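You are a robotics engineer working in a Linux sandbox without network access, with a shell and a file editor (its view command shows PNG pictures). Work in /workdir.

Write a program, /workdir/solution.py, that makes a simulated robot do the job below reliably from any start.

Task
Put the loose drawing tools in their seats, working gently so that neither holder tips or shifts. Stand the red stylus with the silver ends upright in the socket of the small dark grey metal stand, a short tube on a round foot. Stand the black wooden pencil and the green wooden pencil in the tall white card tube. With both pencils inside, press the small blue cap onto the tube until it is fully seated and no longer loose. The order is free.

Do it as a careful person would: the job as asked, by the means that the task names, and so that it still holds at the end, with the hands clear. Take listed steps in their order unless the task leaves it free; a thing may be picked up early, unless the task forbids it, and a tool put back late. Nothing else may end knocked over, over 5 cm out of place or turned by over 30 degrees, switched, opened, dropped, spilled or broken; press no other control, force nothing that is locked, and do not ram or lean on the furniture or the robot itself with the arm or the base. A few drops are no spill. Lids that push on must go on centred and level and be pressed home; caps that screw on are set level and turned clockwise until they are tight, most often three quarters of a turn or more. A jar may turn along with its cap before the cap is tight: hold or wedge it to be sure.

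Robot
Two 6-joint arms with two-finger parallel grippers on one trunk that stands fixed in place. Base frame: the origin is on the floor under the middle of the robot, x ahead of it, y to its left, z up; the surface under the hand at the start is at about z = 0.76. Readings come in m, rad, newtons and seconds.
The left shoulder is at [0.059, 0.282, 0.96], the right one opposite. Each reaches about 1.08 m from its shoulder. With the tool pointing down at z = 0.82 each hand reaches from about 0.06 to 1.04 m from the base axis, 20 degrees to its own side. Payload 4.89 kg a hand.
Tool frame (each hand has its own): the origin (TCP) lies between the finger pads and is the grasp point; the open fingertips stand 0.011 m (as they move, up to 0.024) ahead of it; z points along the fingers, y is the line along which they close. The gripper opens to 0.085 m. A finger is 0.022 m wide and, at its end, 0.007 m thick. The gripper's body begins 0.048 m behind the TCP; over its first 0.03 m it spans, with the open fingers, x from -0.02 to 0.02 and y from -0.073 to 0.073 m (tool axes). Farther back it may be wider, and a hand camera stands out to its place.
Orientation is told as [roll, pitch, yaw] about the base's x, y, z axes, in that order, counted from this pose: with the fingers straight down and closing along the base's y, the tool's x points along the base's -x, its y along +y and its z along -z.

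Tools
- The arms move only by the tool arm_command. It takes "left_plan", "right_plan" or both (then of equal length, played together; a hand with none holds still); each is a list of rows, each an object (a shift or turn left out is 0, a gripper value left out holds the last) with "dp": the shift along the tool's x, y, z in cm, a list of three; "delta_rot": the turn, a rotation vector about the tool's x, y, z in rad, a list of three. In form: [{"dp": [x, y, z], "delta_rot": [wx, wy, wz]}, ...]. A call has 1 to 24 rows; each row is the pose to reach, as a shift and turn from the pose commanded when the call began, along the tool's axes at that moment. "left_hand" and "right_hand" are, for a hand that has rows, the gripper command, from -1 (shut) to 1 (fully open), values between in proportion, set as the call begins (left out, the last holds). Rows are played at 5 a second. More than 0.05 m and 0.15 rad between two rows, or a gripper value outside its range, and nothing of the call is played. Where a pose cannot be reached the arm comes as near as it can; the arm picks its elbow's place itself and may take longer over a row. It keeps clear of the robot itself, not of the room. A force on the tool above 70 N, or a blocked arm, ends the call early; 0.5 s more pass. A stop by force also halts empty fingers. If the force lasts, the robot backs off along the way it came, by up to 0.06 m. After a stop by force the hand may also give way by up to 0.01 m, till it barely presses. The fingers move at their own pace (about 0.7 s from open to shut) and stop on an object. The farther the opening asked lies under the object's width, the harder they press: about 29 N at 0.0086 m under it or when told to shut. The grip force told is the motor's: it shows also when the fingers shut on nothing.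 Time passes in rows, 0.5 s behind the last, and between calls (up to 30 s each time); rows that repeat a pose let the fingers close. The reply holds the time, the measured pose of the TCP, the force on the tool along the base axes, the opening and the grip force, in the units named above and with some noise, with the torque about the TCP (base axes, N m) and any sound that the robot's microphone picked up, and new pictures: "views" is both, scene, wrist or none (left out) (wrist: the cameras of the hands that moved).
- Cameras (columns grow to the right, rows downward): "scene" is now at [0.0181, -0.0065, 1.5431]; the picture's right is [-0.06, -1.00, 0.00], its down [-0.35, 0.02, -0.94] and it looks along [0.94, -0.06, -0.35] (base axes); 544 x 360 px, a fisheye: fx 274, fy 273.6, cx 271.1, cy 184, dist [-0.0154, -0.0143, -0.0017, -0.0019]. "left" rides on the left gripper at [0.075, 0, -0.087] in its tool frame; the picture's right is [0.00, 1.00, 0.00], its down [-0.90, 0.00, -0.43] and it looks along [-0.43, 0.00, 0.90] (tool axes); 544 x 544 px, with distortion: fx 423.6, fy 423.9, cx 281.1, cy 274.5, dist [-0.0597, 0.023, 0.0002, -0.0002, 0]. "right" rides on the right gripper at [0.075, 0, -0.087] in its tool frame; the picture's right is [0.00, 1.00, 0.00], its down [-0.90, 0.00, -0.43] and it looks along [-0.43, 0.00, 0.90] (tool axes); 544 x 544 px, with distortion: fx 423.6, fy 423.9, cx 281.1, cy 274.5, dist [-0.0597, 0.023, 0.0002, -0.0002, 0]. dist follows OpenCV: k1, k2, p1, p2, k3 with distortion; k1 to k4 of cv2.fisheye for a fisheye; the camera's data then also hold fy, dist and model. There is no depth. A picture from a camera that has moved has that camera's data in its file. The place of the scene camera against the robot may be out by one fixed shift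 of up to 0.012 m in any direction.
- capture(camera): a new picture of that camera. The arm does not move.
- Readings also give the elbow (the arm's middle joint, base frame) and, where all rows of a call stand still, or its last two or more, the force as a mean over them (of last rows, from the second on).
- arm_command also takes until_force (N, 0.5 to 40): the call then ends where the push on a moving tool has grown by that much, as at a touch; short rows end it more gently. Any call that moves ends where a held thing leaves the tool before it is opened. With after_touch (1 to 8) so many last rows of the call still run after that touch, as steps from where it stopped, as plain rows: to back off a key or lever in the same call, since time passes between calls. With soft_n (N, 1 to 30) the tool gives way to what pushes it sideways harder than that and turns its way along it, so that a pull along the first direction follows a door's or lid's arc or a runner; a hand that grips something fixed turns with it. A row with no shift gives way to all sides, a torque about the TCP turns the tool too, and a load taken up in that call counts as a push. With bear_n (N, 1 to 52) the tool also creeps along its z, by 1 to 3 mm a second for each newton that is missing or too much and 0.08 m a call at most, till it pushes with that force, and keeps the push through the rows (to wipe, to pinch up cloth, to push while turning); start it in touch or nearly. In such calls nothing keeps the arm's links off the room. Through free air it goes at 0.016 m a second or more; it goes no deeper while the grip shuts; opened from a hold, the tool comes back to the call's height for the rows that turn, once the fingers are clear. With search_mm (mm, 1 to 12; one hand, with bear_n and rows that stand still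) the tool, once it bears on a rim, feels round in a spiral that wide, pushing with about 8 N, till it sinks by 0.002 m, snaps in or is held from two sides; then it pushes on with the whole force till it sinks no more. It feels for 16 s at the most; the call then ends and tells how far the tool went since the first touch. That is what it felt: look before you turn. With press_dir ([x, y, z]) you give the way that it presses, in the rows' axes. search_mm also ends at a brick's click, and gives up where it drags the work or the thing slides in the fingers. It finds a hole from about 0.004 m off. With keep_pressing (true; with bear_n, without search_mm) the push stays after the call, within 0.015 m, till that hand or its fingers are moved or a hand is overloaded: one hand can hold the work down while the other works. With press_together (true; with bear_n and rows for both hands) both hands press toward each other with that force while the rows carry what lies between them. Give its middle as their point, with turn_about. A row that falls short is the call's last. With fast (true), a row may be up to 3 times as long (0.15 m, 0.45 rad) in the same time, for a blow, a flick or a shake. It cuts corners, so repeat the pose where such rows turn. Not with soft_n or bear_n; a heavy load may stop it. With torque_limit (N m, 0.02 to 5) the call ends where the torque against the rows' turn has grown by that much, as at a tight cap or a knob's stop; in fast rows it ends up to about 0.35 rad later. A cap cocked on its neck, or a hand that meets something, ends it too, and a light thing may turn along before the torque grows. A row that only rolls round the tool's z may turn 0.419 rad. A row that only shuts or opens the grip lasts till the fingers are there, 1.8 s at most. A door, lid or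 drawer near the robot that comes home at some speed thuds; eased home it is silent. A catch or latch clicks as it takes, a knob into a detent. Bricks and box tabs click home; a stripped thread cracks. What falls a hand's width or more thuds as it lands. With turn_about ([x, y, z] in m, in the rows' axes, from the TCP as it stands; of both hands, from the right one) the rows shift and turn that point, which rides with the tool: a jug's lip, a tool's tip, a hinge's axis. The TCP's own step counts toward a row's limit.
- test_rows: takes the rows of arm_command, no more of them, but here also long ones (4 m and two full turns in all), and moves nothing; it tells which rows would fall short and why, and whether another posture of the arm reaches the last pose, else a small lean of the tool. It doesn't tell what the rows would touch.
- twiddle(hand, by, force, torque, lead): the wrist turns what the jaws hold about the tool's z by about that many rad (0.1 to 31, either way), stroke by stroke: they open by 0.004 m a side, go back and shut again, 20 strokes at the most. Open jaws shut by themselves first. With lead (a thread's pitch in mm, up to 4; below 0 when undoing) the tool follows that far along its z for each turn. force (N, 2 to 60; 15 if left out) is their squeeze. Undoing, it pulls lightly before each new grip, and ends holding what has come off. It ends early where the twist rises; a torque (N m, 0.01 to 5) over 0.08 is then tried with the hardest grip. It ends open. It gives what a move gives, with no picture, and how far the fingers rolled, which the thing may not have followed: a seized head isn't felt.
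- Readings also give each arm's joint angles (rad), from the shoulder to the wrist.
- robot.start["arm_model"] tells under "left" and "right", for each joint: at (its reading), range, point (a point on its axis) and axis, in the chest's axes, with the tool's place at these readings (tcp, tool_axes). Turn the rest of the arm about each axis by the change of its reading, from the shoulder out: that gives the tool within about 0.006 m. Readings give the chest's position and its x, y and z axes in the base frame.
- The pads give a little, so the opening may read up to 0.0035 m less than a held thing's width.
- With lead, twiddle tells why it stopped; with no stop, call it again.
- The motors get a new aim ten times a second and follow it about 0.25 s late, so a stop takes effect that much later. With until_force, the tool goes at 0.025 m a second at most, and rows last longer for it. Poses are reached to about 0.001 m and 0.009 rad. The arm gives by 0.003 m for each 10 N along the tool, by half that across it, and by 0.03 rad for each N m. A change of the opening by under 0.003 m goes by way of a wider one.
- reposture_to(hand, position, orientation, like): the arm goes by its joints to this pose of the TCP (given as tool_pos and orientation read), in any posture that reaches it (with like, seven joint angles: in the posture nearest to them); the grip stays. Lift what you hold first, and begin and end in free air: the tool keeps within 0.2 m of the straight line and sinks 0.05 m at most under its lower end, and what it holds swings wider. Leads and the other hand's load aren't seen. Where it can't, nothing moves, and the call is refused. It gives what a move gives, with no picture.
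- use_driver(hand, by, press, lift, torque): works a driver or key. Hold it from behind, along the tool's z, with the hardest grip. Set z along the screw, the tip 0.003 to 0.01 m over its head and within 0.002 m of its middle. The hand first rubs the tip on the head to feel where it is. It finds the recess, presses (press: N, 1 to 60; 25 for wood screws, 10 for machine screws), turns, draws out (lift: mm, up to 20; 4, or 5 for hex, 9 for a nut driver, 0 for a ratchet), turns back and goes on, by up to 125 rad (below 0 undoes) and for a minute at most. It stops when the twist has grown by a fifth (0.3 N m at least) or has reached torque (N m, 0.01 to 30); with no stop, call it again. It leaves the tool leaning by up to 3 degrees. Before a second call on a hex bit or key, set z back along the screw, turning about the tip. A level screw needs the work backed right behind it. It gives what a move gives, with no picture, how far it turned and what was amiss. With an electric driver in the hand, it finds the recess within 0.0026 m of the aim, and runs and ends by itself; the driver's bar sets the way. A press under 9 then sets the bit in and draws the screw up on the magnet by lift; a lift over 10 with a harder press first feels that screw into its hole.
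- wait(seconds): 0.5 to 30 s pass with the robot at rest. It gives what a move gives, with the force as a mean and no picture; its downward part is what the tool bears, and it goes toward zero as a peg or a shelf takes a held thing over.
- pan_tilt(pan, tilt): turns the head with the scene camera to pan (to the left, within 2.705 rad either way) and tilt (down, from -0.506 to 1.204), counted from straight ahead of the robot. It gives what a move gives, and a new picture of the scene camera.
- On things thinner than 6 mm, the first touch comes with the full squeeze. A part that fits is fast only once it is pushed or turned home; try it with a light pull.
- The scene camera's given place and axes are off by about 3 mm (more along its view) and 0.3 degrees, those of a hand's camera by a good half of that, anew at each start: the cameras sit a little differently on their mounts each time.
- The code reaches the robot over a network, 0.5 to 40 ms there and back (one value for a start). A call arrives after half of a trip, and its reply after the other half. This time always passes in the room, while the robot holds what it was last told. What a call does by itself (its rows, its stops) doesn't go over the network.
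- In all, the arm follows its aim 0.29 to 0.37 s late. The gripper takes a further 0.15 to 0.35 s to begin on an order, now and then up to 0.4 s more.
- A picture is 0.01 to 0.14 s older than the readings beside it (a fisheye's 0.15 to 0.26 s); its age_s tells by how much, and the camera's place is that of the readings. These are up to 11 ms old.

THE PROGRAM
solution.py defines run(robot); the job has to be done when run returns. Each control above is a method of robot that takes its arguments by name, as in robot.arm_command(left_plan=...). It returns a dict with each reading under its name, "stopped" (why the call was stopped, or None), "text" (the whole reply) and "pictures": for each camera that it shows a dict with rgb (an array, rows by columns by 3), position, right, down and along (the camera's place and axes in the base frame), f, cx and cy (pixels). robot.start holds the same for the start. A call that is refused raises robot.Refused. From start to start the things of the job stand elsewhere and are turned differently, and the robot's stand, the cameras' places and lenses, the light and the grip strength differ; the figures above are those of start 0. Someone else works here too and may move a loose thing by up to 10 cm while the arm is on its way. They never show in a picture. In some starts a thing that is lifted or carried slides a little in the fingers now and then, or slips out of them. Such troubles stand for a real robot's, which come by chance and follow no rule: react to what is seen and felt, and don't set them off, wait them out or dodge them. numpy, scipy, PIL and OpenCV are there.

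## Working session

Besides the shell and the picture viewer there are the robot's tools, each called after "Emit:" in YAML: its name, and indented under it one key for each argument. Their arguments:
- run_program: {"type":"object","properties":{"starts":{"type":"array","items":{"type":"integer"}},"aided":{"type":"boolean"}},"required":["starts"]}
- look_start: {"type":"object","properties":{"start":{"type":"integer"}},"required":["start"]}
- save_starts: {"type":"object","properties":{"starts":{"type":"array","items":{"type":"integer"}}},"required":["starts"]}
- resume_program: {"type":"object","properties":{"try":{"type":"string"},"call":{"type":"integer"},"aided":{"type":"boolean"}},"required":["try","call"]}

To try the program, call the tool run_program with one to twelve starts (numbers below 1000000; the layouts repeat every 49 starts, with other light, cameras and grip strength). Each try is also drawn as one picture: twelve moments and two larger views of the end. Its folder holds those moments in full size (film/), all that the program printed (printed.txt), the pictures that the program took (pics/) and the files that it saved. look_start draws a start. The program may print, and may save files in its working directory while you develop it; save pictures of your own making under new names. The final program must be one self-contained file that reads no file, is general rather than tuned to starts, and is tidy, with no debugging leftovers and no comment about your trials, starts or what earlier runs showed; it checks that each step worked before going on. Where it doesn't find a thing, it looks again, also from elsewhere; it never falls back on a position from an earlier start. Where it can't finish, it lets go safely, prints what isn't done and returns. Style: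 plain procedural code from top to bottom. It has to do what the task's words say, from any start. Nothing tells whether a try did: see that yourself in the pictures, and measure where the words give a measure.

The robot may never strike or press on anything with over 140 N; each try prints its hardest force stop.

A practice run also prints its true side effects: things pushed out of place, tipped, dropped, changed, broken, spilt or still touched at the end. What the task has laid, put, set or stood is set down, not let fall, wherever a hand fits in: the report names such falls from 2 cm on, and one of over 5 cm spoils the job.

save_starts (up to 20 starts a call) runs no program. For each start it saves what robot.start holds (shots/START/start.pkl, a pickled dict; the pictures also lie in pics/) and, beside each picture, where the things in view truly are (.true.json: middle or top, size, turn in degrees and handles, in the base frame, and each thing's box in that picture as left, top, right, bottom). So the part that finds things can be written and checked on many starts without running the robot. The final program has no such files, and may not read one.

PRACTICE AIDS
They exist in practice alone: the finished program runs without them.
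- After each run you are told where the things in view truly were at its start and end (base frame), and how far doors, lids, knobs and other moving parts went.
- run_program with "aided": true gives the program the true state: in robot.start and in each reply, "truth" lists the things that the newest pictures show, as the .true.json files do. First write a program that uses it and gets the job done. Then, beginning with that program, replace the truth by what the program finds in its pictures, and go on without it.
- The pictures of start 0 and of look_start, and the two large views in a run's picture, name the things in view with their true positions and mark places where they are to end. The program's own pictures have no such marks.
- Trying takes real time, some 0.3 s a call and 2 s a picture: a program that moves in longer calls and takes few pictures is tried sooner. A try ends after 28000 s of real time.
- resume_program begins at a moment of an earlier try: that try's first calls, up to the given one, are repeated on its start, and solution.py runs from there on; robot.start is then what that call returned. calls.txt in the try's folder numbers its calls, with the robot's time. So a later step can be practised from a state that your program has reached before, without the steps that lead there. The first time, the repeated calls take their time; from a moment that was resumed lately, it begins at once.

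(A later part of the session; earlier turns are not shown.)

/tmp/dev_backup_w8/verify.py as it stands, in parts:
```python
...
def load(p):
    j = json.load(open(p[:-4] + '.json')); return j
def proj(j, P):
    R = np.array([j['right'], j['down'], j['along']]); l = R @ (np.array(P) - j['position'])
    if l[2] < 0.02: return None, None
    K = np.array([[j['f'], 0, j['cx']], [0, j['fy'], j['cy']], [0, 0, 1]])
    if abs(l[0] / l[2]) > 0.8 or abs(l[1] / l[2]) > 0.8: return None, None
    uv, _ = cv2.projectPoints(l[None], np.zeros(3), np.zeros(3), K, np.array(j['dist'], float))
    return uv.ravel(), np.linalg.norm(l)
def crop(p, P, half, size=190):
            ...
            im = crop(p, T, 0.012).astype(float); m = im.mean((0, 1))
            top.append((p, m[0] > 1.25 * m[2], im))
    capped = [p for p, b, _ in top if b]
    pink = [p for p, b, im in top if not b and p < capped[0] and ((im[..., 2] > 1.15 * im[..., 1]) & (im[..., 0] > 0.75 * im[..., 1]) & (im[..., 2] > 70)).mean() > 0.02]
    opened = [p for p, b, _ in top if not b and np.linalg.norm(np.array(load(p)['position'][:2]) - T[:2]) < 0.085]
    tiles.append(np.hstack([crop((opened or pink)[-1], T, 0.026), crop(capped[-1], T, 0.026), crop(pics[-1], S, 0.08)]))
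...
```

```bash
cd /workdir/dev && sed -i 's/m\[0\] > 1.25 \* m\[2\]/m[0] > 1.05 * m[2]/' verify.py && python3 verify.py 055 767369:0.732,-0.38,0.783,-0.116 458359:0.709,-0.244,0.57,0.011 950225:0.819,-0.332,0.62,0.03 259633:0.742,0.006,0.789,0.145 377765:0.794,-0.142,0.962,-0.003 871280:0.719,-0.247,0.965,0.187 604473:0.889,-0.266,0.713,-0.085 281272:0.869,-0.224,0.905,-0.026 364663:0.985,-0.274,0.935,-0.063 758489:0.833,-0.135,0.864,0.105 357012:0.771,-0.164,0.85,0.109 478025:0.736,-0.271,0.635,0.137; ls -la /tmp/v/sheet.png
```

```text
-rw-r--r-- 1 agent agent 2099654 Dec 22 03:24 /tmp/v/sheet.png
```

View /tmp/v/sheet.png

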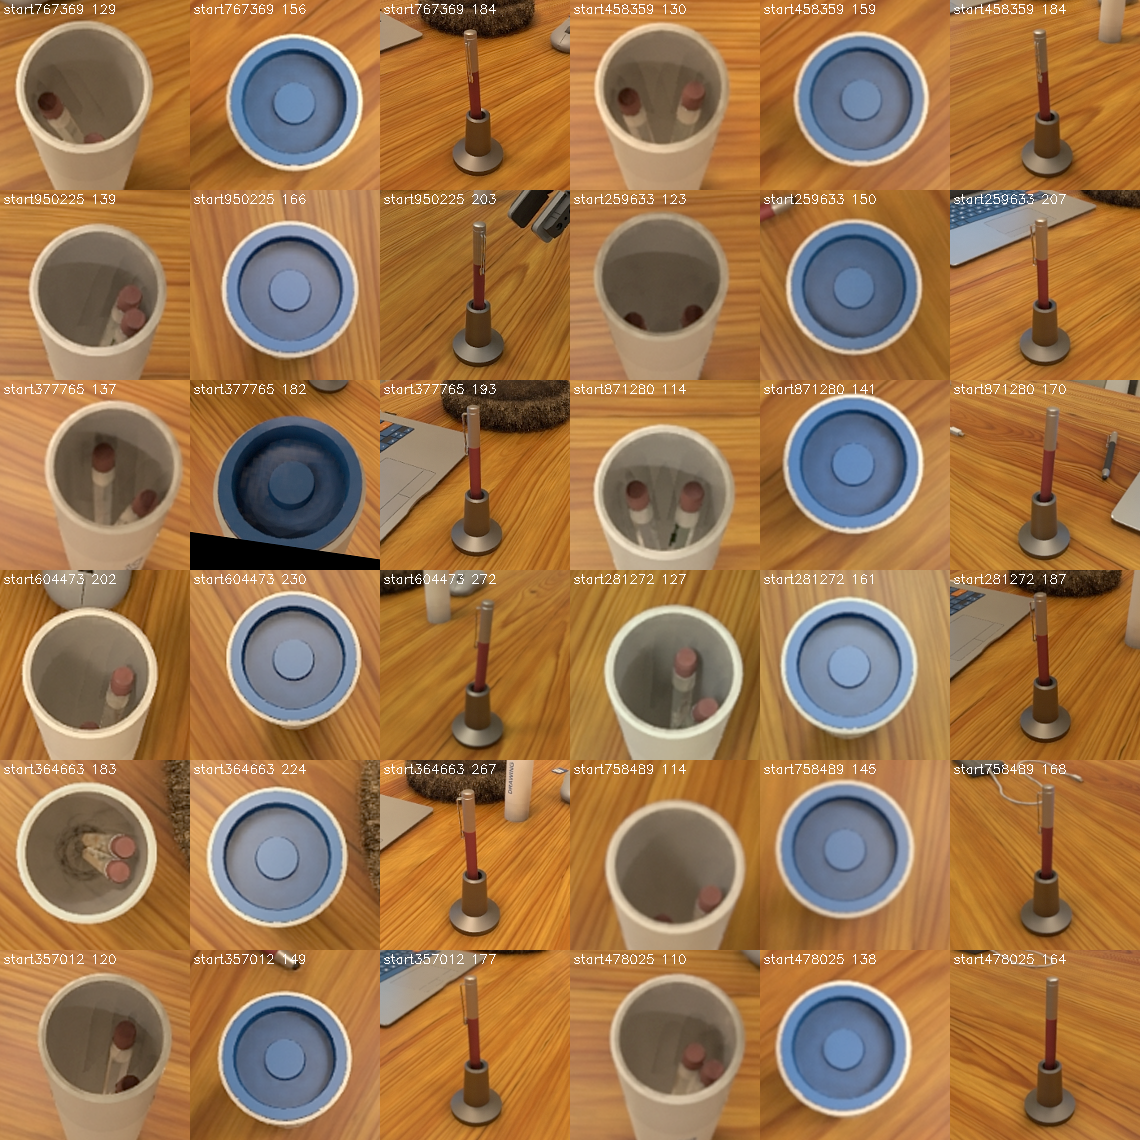

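Emit:
run_program:
  starts: [479920,459186,477874,945678,237304,880377,192523,78370,311102,241054,627091,181930]

```text
start 479920: the program ran to its end; ended at 342 s after 137 calls; force stops 0; side effects: none; picture: runs/056_start479920/film.png
truly, at the start (base frame, m): stylus middle [0.636, -0.015, 0.765], turned 21.0 degrees; stylus stand top [0.915, 0.175, 0.768], turned 90.0 degrees; drawing pencil middle [0.598, 0.48, 0.764], turned -84.0 degrees; pencil tube top [0.879, -0.235, 0.764], turned -167.0 degrees; drawing pencil middle [0.785, 0.467, 0.764], turned -32.0 degrees; card tube middle [0.879, -0.235, 0.86], turned -167.0 degrees; blue cap middle [0.62, -0.2, 0.765], turned -90.0 degrees
truly, at the end (base frame, m): stylus middle [0.919, 0.178, 0.829], turned 14.0 degrees; stylus stand top [0.915, 0.175, 0.768], turned 90.0 degrees; pencil tube top [0.879, -0.235, 0.764], turned -166.0 degrees; card tube middle [0.879, -0.235, 0.86], turned -166.0 degrees
truly, parts that move: right arrow key slides from 0 (shut) to 1 (open) mm: -0 at the start, -0 to -0 on the way, -0 at the end; down arrow key slides from 0 (shut) to 1 (open) mm: -0 at the start, -0 to -0 on the way, -0 at the end; trackpad slides from 0 (shut) to 1 (open) mm: -0 at the start, -0 to -0 on the way, -0 at the end; left arrow key slides from 0 (shut) to 1 (open) mm: -0 at the start, -0 to -0 on the way, -0 at the end; up arrow key slides from 0 (shut) to 1 (open) mm: -0 at the start, -0 to -0 on the way, -0 at the end; right ctrl key slides from 0 (shut) to 1 (open) mm: -0 at the start, -0 to -0 on the way, -0 at the end; right shift key slides from 0 (shut) to 1 (open) mm: -0 at the start, -0 to -0 on the way, -0 at the end; menu key slides from 0 (shut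) to 1 (open) mm: -0 at the start, -0 to -0 on the way, -0 at the end
All four things are seated.

start 459186: the program ran to its end; ended at 346 s after 138 calls; force stops 0; side effects: none; picture: runs/056_start459186/film.png
truly, at the start (base frame, m): stylus middle [0.723, 0.175, 0.765], turned 99.0 degrees; stylus stand top [0.789, 0.072, 0.768], turned -99.0 degrees; drawing pencil middle [0.611, 0.025, 0.764], turned 110.0 degrees; pencil tube top [0.549, -0.276, 0.764], turned -83.0 degrees; drawing pencil middle [0.593, 0.315, 0.764], turned 124.0 degrees; card tube middle [0.549, -0.276, 0.86], turned -83.0 degrees; blue cap middle [0.62, -0.3, 0.765], turned -90.0 degrees; stylus stand middle [0.789, 0.072, 0.785], turned -99.0 degrees
truly, at the end (base frame, m): stylus middle [0.794, 0.074, 0.829], turned 26.0 degrees; stylus stand top [0.789, 0.072, 0.768], turned -99.0 degrees; pencil tube top [0.547, -0.275, 0.764], turned -84.0 degrees; card tube middle [0.547, -0.275, 0.86], turned -84.0 degrees
truly, parts that move: trackpad slides from 0 (shut) to 1 (open) mm: -0 at the start, -0 to -0 on the way, -0 at the end; space bar slides from 0 (shut) to 1 (open) mm: -0 at the start, -0 to -0 on the way, -0 at the end; left ctrl key slides from 0 (shut) to 1 (open) mm: -0 at the start, -0 to -0 on the way, -0 at the end; fn key slides from 0 (shut) to 1 (open) mm: -0 at the start, -0 to -0 on the way, -0 at the end; left alt key slides from 0 (shut) to 1 (open) mm: -0 at the start, -0 to -0 on the way, -0 at the end; left shift key slides from 0 (shut) to 1 (open) mm: -0 at the start, -0 to -0 on the way, -0 at the end; letter z key slides from 0 (shut) to 1 (open) mm: -0 at the start, -0 to -0 on the way, -0 at the end; caps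 lock key slides from 0 (shut) to 1 (open) mm: -0 at the start, -0 to -0 on the way, -0 at the end
All four things are seated.

start 477874: the program ran to its end; ended at 396 s after 167 calls; force stops 0; side effects: none; picture: runs/056_start477874/film.png
truly, at the start (base frame, m): stylus middle [0.974, -0.092, 0.765], turned -130.0 degrees; stylus stand top [0.896, 0.23, 0.768], turned 128.0 degrees; drawing pencil middle [0.691, 0.221, 0.764], turned 138.0 degrees; pencil tube top [0.734, -0.197, 0.764], turned 13.0 degrees; drawing pencil middle [0.72, 0.41, 0.764], turned -106.0 degrees; card tube middle [0.734, -0.197, 0.86], turned 13.0 degrees; blue cap middle [0.67, -0.3, 0.765], turned -90.0 degrees
truly, at the end (base frame, m): stylus middle [0.9, 0.232, 0.829], turned -13.0 degrees; stylus stand top [0.896, 0.23, 0.768], turned 128.0 degrees; pencil tube top [0.734, -0.198, 0.764], turned 12.0 degrees; card tube middle [0.734, -0.198, 0.86], turned 12.0 degrees
truly, parts that move: trackpad slides from 0 (shut) to 1 (open) mm: -0 at the start, -0 to -0 on the way, -0 at the end; space bar slides from 0 (shut) to 1 (open) mm: -0 at the start, -0 to -0 on the way, -0 at the end; laptop lid turns from 0 (shut) to 105 (open) degrees: 95.7 at the start, 95.7 to 95.7 on the way, 95.7 at the end; left alt key slides from 0 (shut) to 1 (open) mm: -0 at the start, -0 to -0 on the way, -0 at the end; fn key slides from 0 (shut) to 1 (open) mm: -0 at the start, -0 to -0 on the way, -0 at the end; letter v key slides from 0 (shut) to 1 (open) mm: -0 at the start, -0 to -0 on the way, -0 at the end; letter c key slides from 0 (shut) to 1 (open) mm: -0 at the start, -0 to -0 on the way, -0 at the end; letter b key slides from 0 (shut) to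 1 (open) mm: -0 at the start, -0 to -0 on the way, -0 at the end
All four things are seated.

start 945678: the program ran to its end; ended at 420 s after 180 calls; force stops 0; side effects: none; picture: runs/056_start945678/film.png
truly, at the start (base frame, m): stylus middle [0.854, -0.146, 0.765], turned 146.0 degrees; stylus stand top [0.959, -0.011, 0.768], turned -106.0 degrees; drawing pencil middle [0.759, 0.491, 0.764], turned -98.0 degrees; pencil tube top [0.763, -0.169, 0.764], turned -180.0 degrees; drawing pencil middle [0.672, 0.118, 0.764], turned -48.0 degrees; card tube middle [0.763, -0.169, 0.86], turned -180.0 degrees; blue cap middle [0.67, -0.25, 0.765], turned -90.0 degrees
truly, at the end (base frame, m): stylus middle [0.961, -0.013, 0.829], turned -73.0 degrees; stylus stand top [0.958, -0.011, 0.768], turned -105.0 degrees; pencil tube top [0.763, -0.17, 0.764], turned -178.0 degrees; card tube middle [0.763, -0.17, 0.86], turned -178.0 degrees
truly, parts that move: trackpad slides from 0 (shut) to 1 (open) mm: -0 at the start, -0 to -0 on the way, -0 at the end; space bar slides from 0 (shut) to 1 (open) mm: -0 at the start, -0 to -0 on the way, -0 at the end; laptop lid turns from 0 (shut) to 105 (open) degrees: 95.7 at the start, 95.7 to 95.7 on the way, 95.7 at the end; left alt key slides from 0 (shut) to 1 (open) mm: -0 at the start, -0 to -0 on the way, -0 at the end; fn key slides from 0 (shut) to 1 (open) mm: -0 at the start, -0 to -0 on the way, -0 at the end; letter z key slides from 0 (shut) to 1 (open) mm: -0 at the start, -0 to -0 on the way, -0 at the end; letter x key slides from 0 (shut) to 1 (open) mm: -0 at the start, -0 to -0 on the way, -0 at the end; letter c key slides from 0 (shut) to 1 (open) mm: -0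 at the start, -0 to -0 on the way, -0 at the end
The stylus met something on its way in.
The stylus met something on its way in.
All four things are seated.

start 237304: the program ran to its end; ended at 352 s after 144 calls; force stops 0; side effects: none; picture: runs/056_start237304/film.png
truly, at the start (base frame, m): stylus middle [0.524, 0.06, 0.765], turned 167.0 degrees; stylus stand top [0.71, 0.084, 0.768], turned 109.0 degrees; drawing pencil middle [0.563, 0.277, 0.764], turned 106.0 degrees; pencil tube top [0.835, -0.217, 0.764], turned -146.0 degrees; drawing pencil middle [0.701, 0.493, 0.764], turned 76.0 degrees; card tube middle [0.835, -0.217, 0.86], turned -146.0 degrees; stylus stand middle [0.71, 0.084, 0.785], turned 109.0 degrees; blue cap middle [0.57, -0.25, 0.765], turned -90.0 degrees
truly, at the end (base frame, m): stylus middle [0.708, 0.088, 0.829], turned 92.0 degrees; stylus stand top [0.71, 0.083, 0.768], turned 109.0 degrees; pencil tube top [0.835, -0.217, 0.764], turned -146.0 degrees; card tube middle [0.835, -0.217, 0.86], turned -146.0 degrees
truly, parts that move: trackpad slides from 0 (shut) to 1 (open) mm: -0 at the start, -0 to -0 on the way, -0 at the end; right arrow key slides from 0 (shut) to 1 (open) mm: -0 at the start, -0 to -0 on the way, -0 at the end; down arrow key slides from 0 (shut) to 1 (open) mm: -0 at the start, -0 to -0 on the way, -0 at the end; left arrow key slides from 0 (shut) to 1 (open) mm: -0 at the start, -0 to -0 on the way, -0 at the end; up arrow key slides from 0 (shut) to 1 (open) mm: -0 at the start, -0 to -0 on the way, -0 at the end; right ctrl key slides from 0 (shut) to 1 (open) mm: -0 at the start, -0 to -0 on the way, -0 at the end; menu key slides from 0 (shut)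 to 1 (open) mm: -0 at the start, -0 to -0 on the way, -0 at the end; laptop lid turns from 0 (shut) to 105 (open) degrees: 95.7 at the start, 95.7 to 95.7 on the way, 95.7 at the end
Trouble: the fingertips came to rest 6 mm over the table.
All four things are seated.

start 880377: the program ran to its end; ended at 422 s after 168 calls; force stops 0; side effects: none; picture: runs/056_start880377/film.png
truly, at the start (base frame, m): stylus middle [0.662, -0.038, 0.765], turned 66.0 degrees; stylus stand top [0.933, -0.059, 0.768], turned 85.0 degrees; drawing pencil middle [0.697, 0.239, 0.764], turned -4.0 degrees; pencil tube top [0.928, -0.248, 0.764], turned -18.0 degrees; drawing pencil middle [1.031, 0.183, 0.764], turned -106.0 degrees; card tube middle [0.928, -0.248, 0.86], turned -18.0 degrees; blue cap middle [0.67, -0.2, 0.765], turned -90.0 degrees
truly, at the end (base frame, m): stylus middle [0.935, -0.055, 0.829], turned 93.0 degrees; stylus stand top [0.933, -0.059, 0.768], turned 85.0 degrees; pencil tube top [0.928, -0.248, 0.764], turned -19.0 degrees; card tube middle [0.928, -0.248, 0.86], turned -19.0 degrees
truly, parts that move: trackpad slides from 0 (shut) to 1 (open) mm: -0 at the start, -0 to -0 on the way, -0 at the end; right arrow key slides from 0 (shut) to 1 (open) mm: -0 at the start, -0 to -0 on the way, -0 at the end; down arrow key slides from 0 (shut) to 1 (open) mm: -0 at the start, -0 to -0 on the way, -0 at the end; left arrow key slides from 0 (shut) to 1 (open) mm: -0 at the start, -0 to -0 on the way, -0 at the end; up arrow key slides from 0 (shut) to 1 (open) mm: -0 at the start, -0 to -0 on the way, -0 at the end; laptop lid turns from 0 (shut) to 105 (open) degrees: 95.7 at the start, 95.7 to 95.7 on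 the way, 95.7 at the end; left ctrl key slides from 0 (shut) to 1 (open) mm: -0 at the start, -0 to -0 on the way, -0 at the end; fn key slides from 0 (shut) to 1 (open) mm: -0 at the start, -0 to -0 on the way, -0 at the end
Trouble: the fingers stand 0.0 mm apart: they don't hold the green pencil.
Trouble: the fingers stand 0.0 mm apart: they don't hold the green pencil.
Trouble: the right arm was stopped on its way (stopped in row 1 (left hand): the held thing left the tool).
All four things are seated.

start 192523: the program ran to its end; ended at 506 s after 213 calls; force stops 0; side effects: none; picture: runs/056_start192523/film.png
truly, at the start (base frame, m): stylus middle [0.689, -0.01, 0.765], turned 121.0 degrees; stylus stand top [0.955, 0.178, 0.768], turned -13.0 degrees; drawing pencil middle [0.607, 0.202, 0.764], turned -106.0 degrees; pencil tube top [0.923, -0.105, 0.764], turned -67.0 degrees; drawing pencil middle [0.775, 0.237, 0.764], turned -65.0 degrees; card tube middle [0.923, -0.105, 0.86], turned -67.0 degrees; blue cap middle [0.67, -0.25, 0.765], turned -90.0 degrees
truly, at the end (base frame, m): stylus middle [0.957, 0.183, 0.829], turned 77.0 degrees; stylus stand top [0.955, 0.178, 0.768], turned -13.0 degrees; pencil tube top [0.923, -0.105, 0.764], turned -65.0 degrees; card tube middle [0.923, -0.105, 0.86], turned -65.0 degrees
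truly, parts that move: trackpad slides from 0 (shut) to 1 (open) mm: -0 at the start, -0 to -0 on the way, -0 at the end; right alt key slides from 0 (shut) to 1 (open) mm: -0 at the start, -0 to -0 on the way, -0 at the end; menu key slides from 0 (shut) to 1 (open) mm: -0 at the start, -0 to -0 on the way, -0 at the end; space bar slides from 0 (shut) to 1 (open) mm: -0 at the start, -0 to -0 on the way, -0 at the end; left arrow key slides from 0 (shut) to 1 (open) mm: -0 at the start, -0 to -0 on the way, -0 at the end; right ctrl key slides from 0 (shut) to 1 (open) mm: -0 at the start, -0 to -0 on the way, -0 at the end; down arrow key slides from 0 (shut) to 1 (open) mm: -0 at the start, -0 to -0 on the way, -0 at the end; left alt key slides from 0 (shut) to 1 (open) mm: -0 at the start, -0 to -0 on the way, -0 at the end
Trouble: the fingers stand 0.0 mm apart: they don't hold the green pencil.
Trouble: the right arm was stopped on its way (stopped in row 11 (right hand): the held thing left the tool).
All four things are seated.

start 78370: the program ran to its end; ended at 355 s after 146 calls; force stops 0; side effects: none; picture: runs/056_start78370/film.png
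truly, at the start (base frame, m): stylus middle [0.649, 0.135, 0.765], turned 25.0 degrees; stylus stand top [0.815, 0.019, 0.768], turned -106.0 degrees; drawing pencil middle [0.748, 0.451, 0.764], turned -142.0 degrees; pencil tube top [0.879, -0.186, 0.764], turned 140.0 degrees; drawing pencil middle [0.593, 0.249, 0.764], turned -157.0 degrees; card tube middle [0.879, -0.186, 0.86], turned 140.0 degrees; blue cap middle [0.62, -0.25, 0.765], turned -90.0 degrees; stylus stand middle [0.815, 0.019, 0.785], turned -106.0 degrees
truly, at the end (base frame, m): stylus middle [0.819, 0.022, 0.829], turned 27.0 degrees; stylus stand top [0.815, 0.019, 0.768], turned -106.0 degrees; pencil tube top [0.879, -0.186, 0.764], turned 142.0 degrees; card tube middle [0.879, -0.186, 0.86], turned 142.0 degrees
truly, parts that move: trackpad slides from 0 (shut) to 1 (open) mm: -0 at the start, -0 to -0 on the way, -0 at the end; left arrow key slides from 0 (shut) to 1 (open) mm: -0 at the start, -0 to -0 on the way, -0 at the end; down arrow key slides from 0 (shut) to 1 (open) mm: -0 at the start, -0 to -0 on the way, -0 at the end; right arrow key slides from 0 (shut) to 1 (open) mm: -0 at the start, -0 to -0 on the way, -0 at the end; right ctrl key slides from 0 (shut) to 1 (open) mm: -0 at the start, -0 to -0 on the way, -0 at the end; menu key slides from 0 (shut) to 1 (open) mm: -0 at the start, -0 to -0 on the way, -0 at the end; space bar slides from 0 (shut) to 1 (open) mm: -0 at the start, -0 to -0 on the way, -0 at the end; right shift key slides from 0 (shut) to 1 (open) mm: -0 at the start, -0 to -0 on the way, -0 at the end
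All four things are seated.

start 311102: the program ran to its end; ended at 450 s after 182 calls; force stops 0; side effects: none; picture: runs/056_start311102/film.png
truly, at the start (base frame, m): stylus middle [0.733, -0.081, 0.765], turned -105.0 degrees; stylus stand top [0.965, 0.13, 0.768], turned 4.0 degrees; drawing pencil middle [0.875, 0.205, 0.764], turned -64.0 degrees; pencil tube top [0.544, -0.41, 0.764], turned -89.0 degrees; drawing pencil middle [0.643, 0.226, 0.764], turned 79.0 degrees; card tube middle [0.544, -0.41, 0.86], turned -89.0 degrees; blue cap middle [0.62, -0.25, 0.765], turned -90.0 degrees
truly, at the end (base frame, m): stylus middle [0.969, 0.129, 0.829], turned -29.0 degrees; stylus stand top [0.965, 0.13, 0.768], turned 4.0 degrees; pencil tube top [0.541, -0.407, 0.764], turned -89.0 degrees; card tube middle [0.541, -0.407, 0.86], turned -89.0 degrees; blue cap middle [0.541, -0.407, 0.957], turned 1.0 degrees
truly, parts that move: trackpad slides from 0 (shut) to 1 (open) mm: -0 at the start, -0 to -0 on the way, -0 at the end; laptop lid turns from 0 (shut) to 105 (open) degrees: 95.7 at the start, 95.7 to 95.7 on the way, 95.7 at the end; right arrow key slides from 0 (shut) to 1 (open) mm: -0 at the start, -0 to -0 on the way, -0 at the end; left ctrl key slides from 0 (shut) to 1 (open) mm: -0 at the start, -0 to -0 on the way, -0 at the end; fn key slides from 0 (shut) to 1 (open) mm: -0 at the start, -0 to -0 on the way, -0 at the end; left shift key slides from 0 (shut) to 1 (open) mm: -0 at the start, -0 to -0 on the way, -0 at the end; left alt key slides from 0 (shut) to 1 (open) mm: -0 at the start, -0 to -0 on the way, -0 at the end; caps lock key slides from 0 (shut) to 1 (open) mm: -0 at the start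, -0 to -0 on the way, -0 at the end
Trouble: the left arm was stopped on its way (stopped in row 13 (left hand): the held thing left the tool).
Trouble: the fingers stand 0.0 mm apart: they don't hold the black pencil.
Trouble: the fingers stand 0.2 mm apart: they don't hold the black pencil.
Trouble: the left arm was stopped on its way (stopped in row 7 (left hand): the held thing left the tool).
Trouble: the fingers stand 0.0 mm apart: they don't hold the black pencil.
All four things are seated.

start 241054: the program ran to its end; ended at 418 s after 171 calls; force stops 0; side effects: none; picture: runs/056_start241054/film.png
truly, at the start (base frame, m): stylus middle [0.724, 0.008, 0.765], turned -47.0 degrees; stylus stand top [0.643, 0.185, 0.768], turned 124.0 degrees; drawing pencil middle [0.789, 0.315, 0.764], turned 95.0 degrees; pencil tube top [0.768, -0.323, 0.764], turned 135.0 degrees; drawing pencil middle [0.941, 0.14, 0.764], turned 46.0 degrees; card tube middle [0.768, -0.323, 0.86], turned 135.0 degrees; stylus stand middle [0.643, 0.185, 0.785], turned 124.0 degrees; blue cap middle [0.62, -0.25, 0.765], turned -90.0 degrees
truly, at the end (base frame, m): stylus middle [0.639, 0.183, 0.829], turned -132.0 degrees; stylus stand top [0.643, 0.185, 0.768], turned 124.0 degrees; pencil tube top [0.766, -0.324, 0.764], turned 135.0 degrees; card tube middle [0.766, -0.324, 0.86], turned 135.0 degrees
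truly, parts that move: trackpad slides from 0 (shut) to 1 (open) mm: -0 at the start, -0 to -0 on the way, -0 at the end; space bar slides from 0 (shut) to 1 (open) mm: -0 at the start, -0 to -0 on the way, -0 at the end; laptop lid turns from 0 (shut) to 105 (open) degrees: 95.7 at the start, 95.7 to 95.7 on the way, 95.7 at the end
Trouble: the fingers stand 0.2 mm apart: they don't hold the black pencil.
All four things are seated.

start 627091: the program ran to its end; ended at 361 s after 143 calls; force stops 0; side effects: none; picture: runs/056_start627091/film.png
truly, at the start (base frame, m): stylus middle [0.878, -0.034, 0.765], turned 98.0 degrees; stylus stand top [0.952, 0.122, 0.768], turned -163.0 degrees; drawing pencil middle [0.635, 0.258, 0.764], turned -110.0 degrees; pencil tube top [0.691, 0.024, 0.764], turned -173.0 degrees; drawing pencil middle [0.929, 0.259, 0.764], turned -23.0 degrees; card tube middle [0.691, 0.024, 0.86], turned -173.0 degrees; blue cap middle [0.62, -0.2, 0.765], turned -90.0 degrees
truly, at the end (base frame, m): stylus middle [0.955, 0.125, 0.829], turned 53.0 degrees; stylus stand top [0.952, 0.122, 0.768], turned -163.0 degrees; pencil tube top [0.69, 0.024, 0.764], turned -175.0 degrees; card tube middle [0.69, 0.024, 0.86], turned -175.0 degrees
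truly, parts that move: trackpad slides from 0 (shut) to 1 (open) mm: -0 at the start, -0 to -0 on the way, -0 at the end; laptop lid turns from 0 (shut) to 105 (open) degrees: 95.7 at the start, 95.7 to 95.7 on the way, 95.7 at the end; left ctrl key slides from 0 (shut) to 1 (open) mm: -0 at the start, -0 to -0 on the way, -0 at the end; fn key slides from 0 (shut) to 1 (open) mm: -0 at the start, -0 to -0 on the way, -0 at the end; left alt key slides from 0 (shut) to 1 (open) mm: -0 at the start, -0 to -0 on the way, -0 at the end; left shift key slides from 0 (shut) to 1 (open) mm: -0 at the start, -0 to -0 on the way, -0 at the end; letter z key slides from 0 (shut) to 1 (open) mm: -0 at the start, -0 to -0 on the way, -0 at the end; letter x key slides from 0 (shut) to 1 (open) mm: -0 at the start, -0 to -0 on the way, -0 at the end
All four things are seated.

start 181930: the program ran to its end; ended at 456 s after 179 calls; force stops 0; side effects: none; picture: runs/056_start181930/film.png
truly, at the start (base frame, m): stylus middle [0.904, 0.052, 0.765], turned -140.0 degrees; stylus stand top [0.956, 0.283, 0.768], turned 158.0 degrees; drawing pencil middle [0.746, 0.369, 0.764], turned -53.0 degrees; pencil tube top [0.727, -0.324, 0.764], turned -90.0 degrees; drawing pencil middle [0.778, 0.5, 0.764], turned -7.0 degrees; card tube middle [0.727, -0.324, 0.86], turned -90.0 degrees; blue cap middle [0.62, -0.2, 0.765], turned -90.0 degrees
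truly, at the end (base frame, m): stylus middle [0.96, 0.284, 0.829], turned 9.0 degrees; stylus stand top [0.956, 0.283, 0.768], turned 158.0 degrees; pencil tube top [0.727, -0.324, 0.764], turned -90.0 degrees; card tube middle [0.727, -0.324, 0.86], turned -90.0 degrees
truly, parts that move: trackpad slides from 0 (shut) to 1 (open) mm: -0 at the start, -0 to -0 on the way, -0 at the end; down arrow key slides from 0 (shut) to 1 (open) mm: -0 at the start, -0 to -0 on the way, -0 at the end; right arrow key slides from 0 (shut) to 1 (open) mm: -0 at the start, -0 to -0 on the way, -0 at the end; left arrow key slides from 0 (shut) to 1 (open) mm: -0 at the start, -0 to -0 on the way, -0 at the end; right ctrl key slides from 0 (shut) to 1 (open) mm: -0 at the start, -0 to -0 on the way, -0 at the end; up arrow key slides from 0 (shut) to 1 (open) mm: -0 at the start, -0 to -0 on the way, -0 at the end; menu key slides from 0 (shut) to 1 (open) mm: -0 at the start, -0 to -0 on the way, -0 at the end; right alt key slides from 0 (shut) to 1 (open) mm: -0 at the start, -0 to -0 on the way, -0 at the end
Trouble: the left arm was stopped on its way (stopped in row 24 (left hand): the held thing left the tool).
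Trouble: the right arm was stopped on its way (stopped in row 10 (right hand): the held thing left the tool).
All four things are seated.
```

```bash
cd /workdir/dev && python3 verify.py 056 479920:0.879,-0.235,0.915,0.175 459186:0.547,-0.275,0.789,0.072 477874:0.734,-0.198,0.896,0.23 945678:0.763,-0.17,0.958,-0.011 237304:0.835,-0.217,0.71,0.083 880377:0.928,-0.248,0.933,-0.059 192523:0.923,-0.105,0.955,0.178 78370:0.879,-0.186,0.815,0.019 311102:0.541,-0.407,0.965,0.13 241054:0.766,-0.324,0.643,0.185 627091:0.69,0.024,0.952,0.122 181930:0.727,-0.324,0.956,0.283; head -c 1500 ../runs/056_start311102/calls.txt; ls; ls ../runs/056_start311102/pics | tr '\n' ' ' | sed 's/[0-9a-z_]*\.json //g'
```

```text
1 3.5 s arm_command
2 6.8 s arm_command
3 6.8 s capture
4 9.0 s arm_command
5 9.0 s capture
6 12.3 s arm_command
7 12.3 s capture
8 15.0 s arm_command
9 15.0 s capture
10 17.5 s arm_command
11 17.6 s capture
12 22.1 s arm_command
13 22.1 s capture
14 25.2 s arm_command
15 25.2 s capture
16 29.9 s arm_command
17 33.9 s arm_command
18 34.0 s capture
19 36.1 s arm_command
20 36.1 s capture
21 39.4 s arm_command
22 39.4 s capture
23 42.1 s arm_command
24 42.1 s capture
25 44.6 s arm_command
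26 44.7 s capture
27 49.2 s arm_command
28 49.2 s capture
29 52.3 s arm_command
30 52.3 s capture
31 83.3 s arm_command
32 83.3 s capture
33 86.2 s arm_command
34 89.5 s arm_command
35 92.2 s arm_command
36 93.0 s arm_command
37 95.7 s arm_command
38 100.4 s arm_command
39 104.6 s arm_command
40 108.2 s arm_command
41 108.3 s capture
42 112.2 s arm_command
43 112.2 s capture
44 115.0 s arm_command
45 115.9 s arm_command
46 119.5 s arm_command
47 121.8 s arm_command
48 122.7 s arm_command
49 125.3 s arm_command
50 128.7 s arm_command
51 128.7 s capture
52 132.7 s arm_command
53 132.7 s capture
54 135.5 s arm_command
55 139.4 s arm_command
56 141.6 s arm_command
57 142.5 s arm_command
58 145.4 s arm_command
59 148.9 s arm_command
60 148.9 s capture
61 152.9 s arm_command
62 152.9 s capture
63 155.7 s arm_command
64 159.3 s arm_command
65 161.6 s arm_command
66 162.4 s arm_command
67 165.1 s arm_command
68 168.4 s arm_command
69 171.6 s arm_command
70 171.6 s capture
71 175.4 s arm_command
72 175L.sh
S.sh
build.sh
cam.py
e_ins.sh
e_tr.sh
e_way.sh
ed.py
exp.sh
exp2.py
exp2run.py
exp3run.py
exp4run.py
exp5run.py
exp6run.py
final_candidate_1.py
final_candidate_2.py
grid.py
kin.py
lib.py
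mot0.py
off.py
p1_head.py
p1b_kinds.py
p2_motion.py
p3_camera.py
p4_find.py
p5_look.py
p6_plan.py
p7_job.py
p9_debug.py
sheet.py
t_agree.py
t_bare.py
t_cache.py
t_cal.py
t_cal2.py
t_cap.py
t_close.py
t_col.py
t_cover.py
t_dip.py
t_far.py
t_find.py
t_mosaic.py
t_plan.py
t_scatter.py
testkin.py
verify.py
verify2.py
z.py
000_left.png 000_right.png 000_scene.png 004_left.png 006_left.png 009_left.png 011_left.png 014_left.png 016_left.png 019_left.png 023_right.png 025_right.png 028_right.png 030_right.png 033_right.png 035_right.png 038_right.png 041_left.png 053_left.png 056_left.png 066_left.png 068_left.png 077_left.png 079_left.png 089_left.png 092_left.png 101_left.png 104_left.png 115_right.png 116_left.png 129_right.png 132_left.png 143_right.png 144_left.png 156_right.png 160_right.png 169_right.png 179_right.png 193_right.png 196_left.png 206_right.png 207_left.png 217_left.png 
```

View /tmp/v/sheet.png

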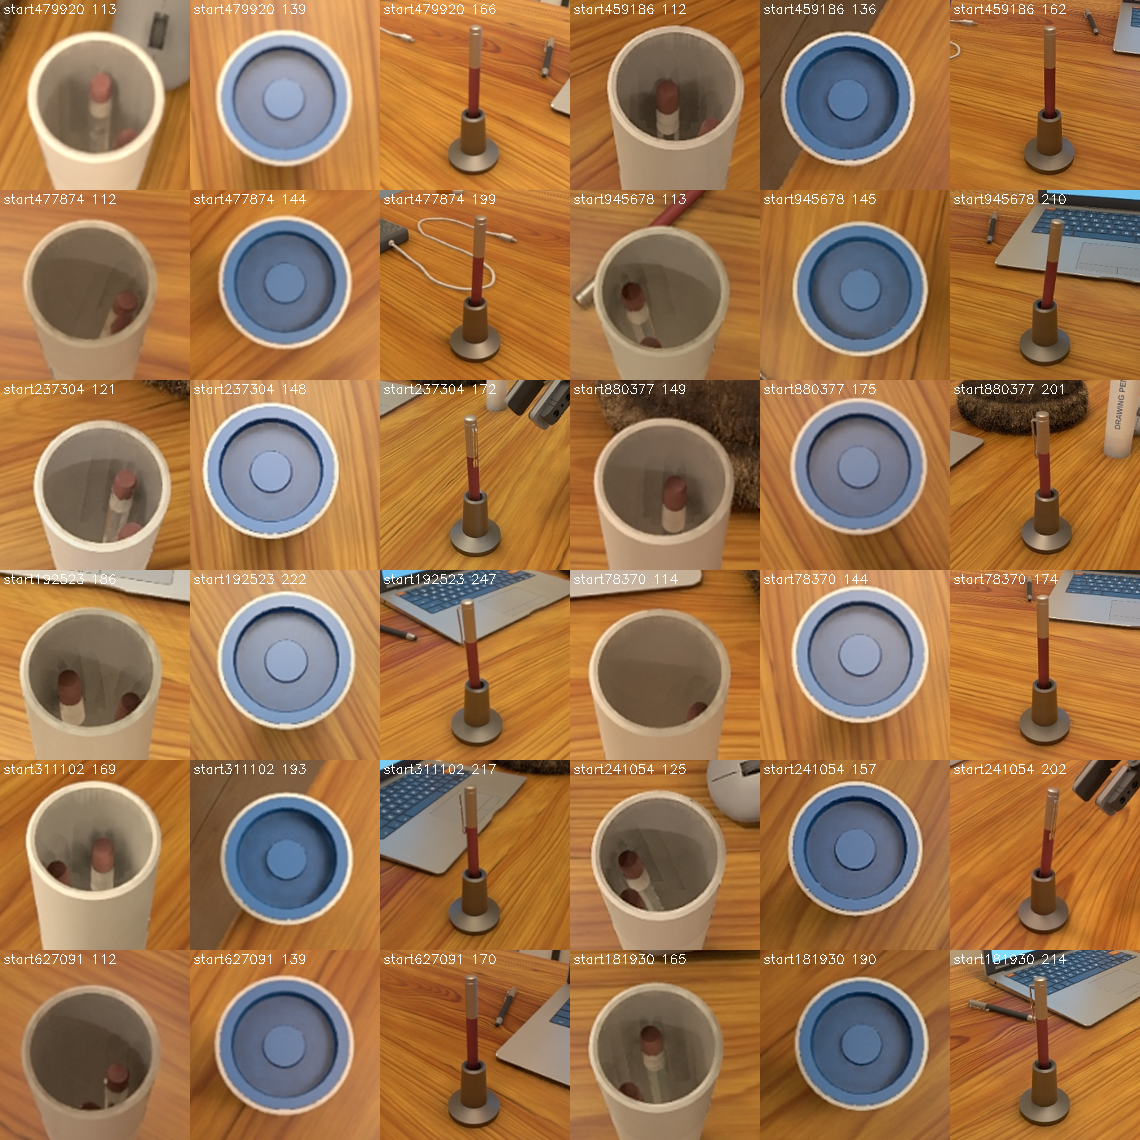

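```bash
cd /workdir/dev && sed -i 's/T\[:2\]) < 0.085\]/T[:2]) < 0.03]/' verify.py && cat > top.py <<'EOF'
"""top.py RUN start:tx,ty ... -> every straight-down picture of the tube's mouth, one row per start."""
import sys, json, glob, cv2, numpy as np
exec(open('/workdir/dev/verify.py').read().split('tiles = []')[0])
rows = []
for arg in sys.argv[2:]:
    s, v = arg.split(':'); T = [*list(map(float, v.split(',')))[:2], 0.96]
    row = []
    for p in sorted(glob.glob(f'/workdir/runs/{sys.argv[1]}_start{s}/pics/*.png')):
        if 'scene' in p: continue
        j = load(p); uv, d = proj(j, T)
        if uv is not None and d < 0.3 and np.linalg.norm(np.array(j['position'][:2]) - T[:2]) < 0.06: row.append(crop(p, T, 0.026, 160))
    rows.append(np.hstack((row + [np.zeros((160, 160, 3), np.uint8)] * 7)[:7]))
cv2.imwrite('/tmp/v/top.png', np.vstack(rows))
EOF
python3 top.py 056 477874:0.734,-0.198 880377:0.928,-0.248 78370:0.879,-0.186 311102:0.544,-0.41; python3 top.py 055 >/dev/null 2>&1; true
```

```text
(no output)
```

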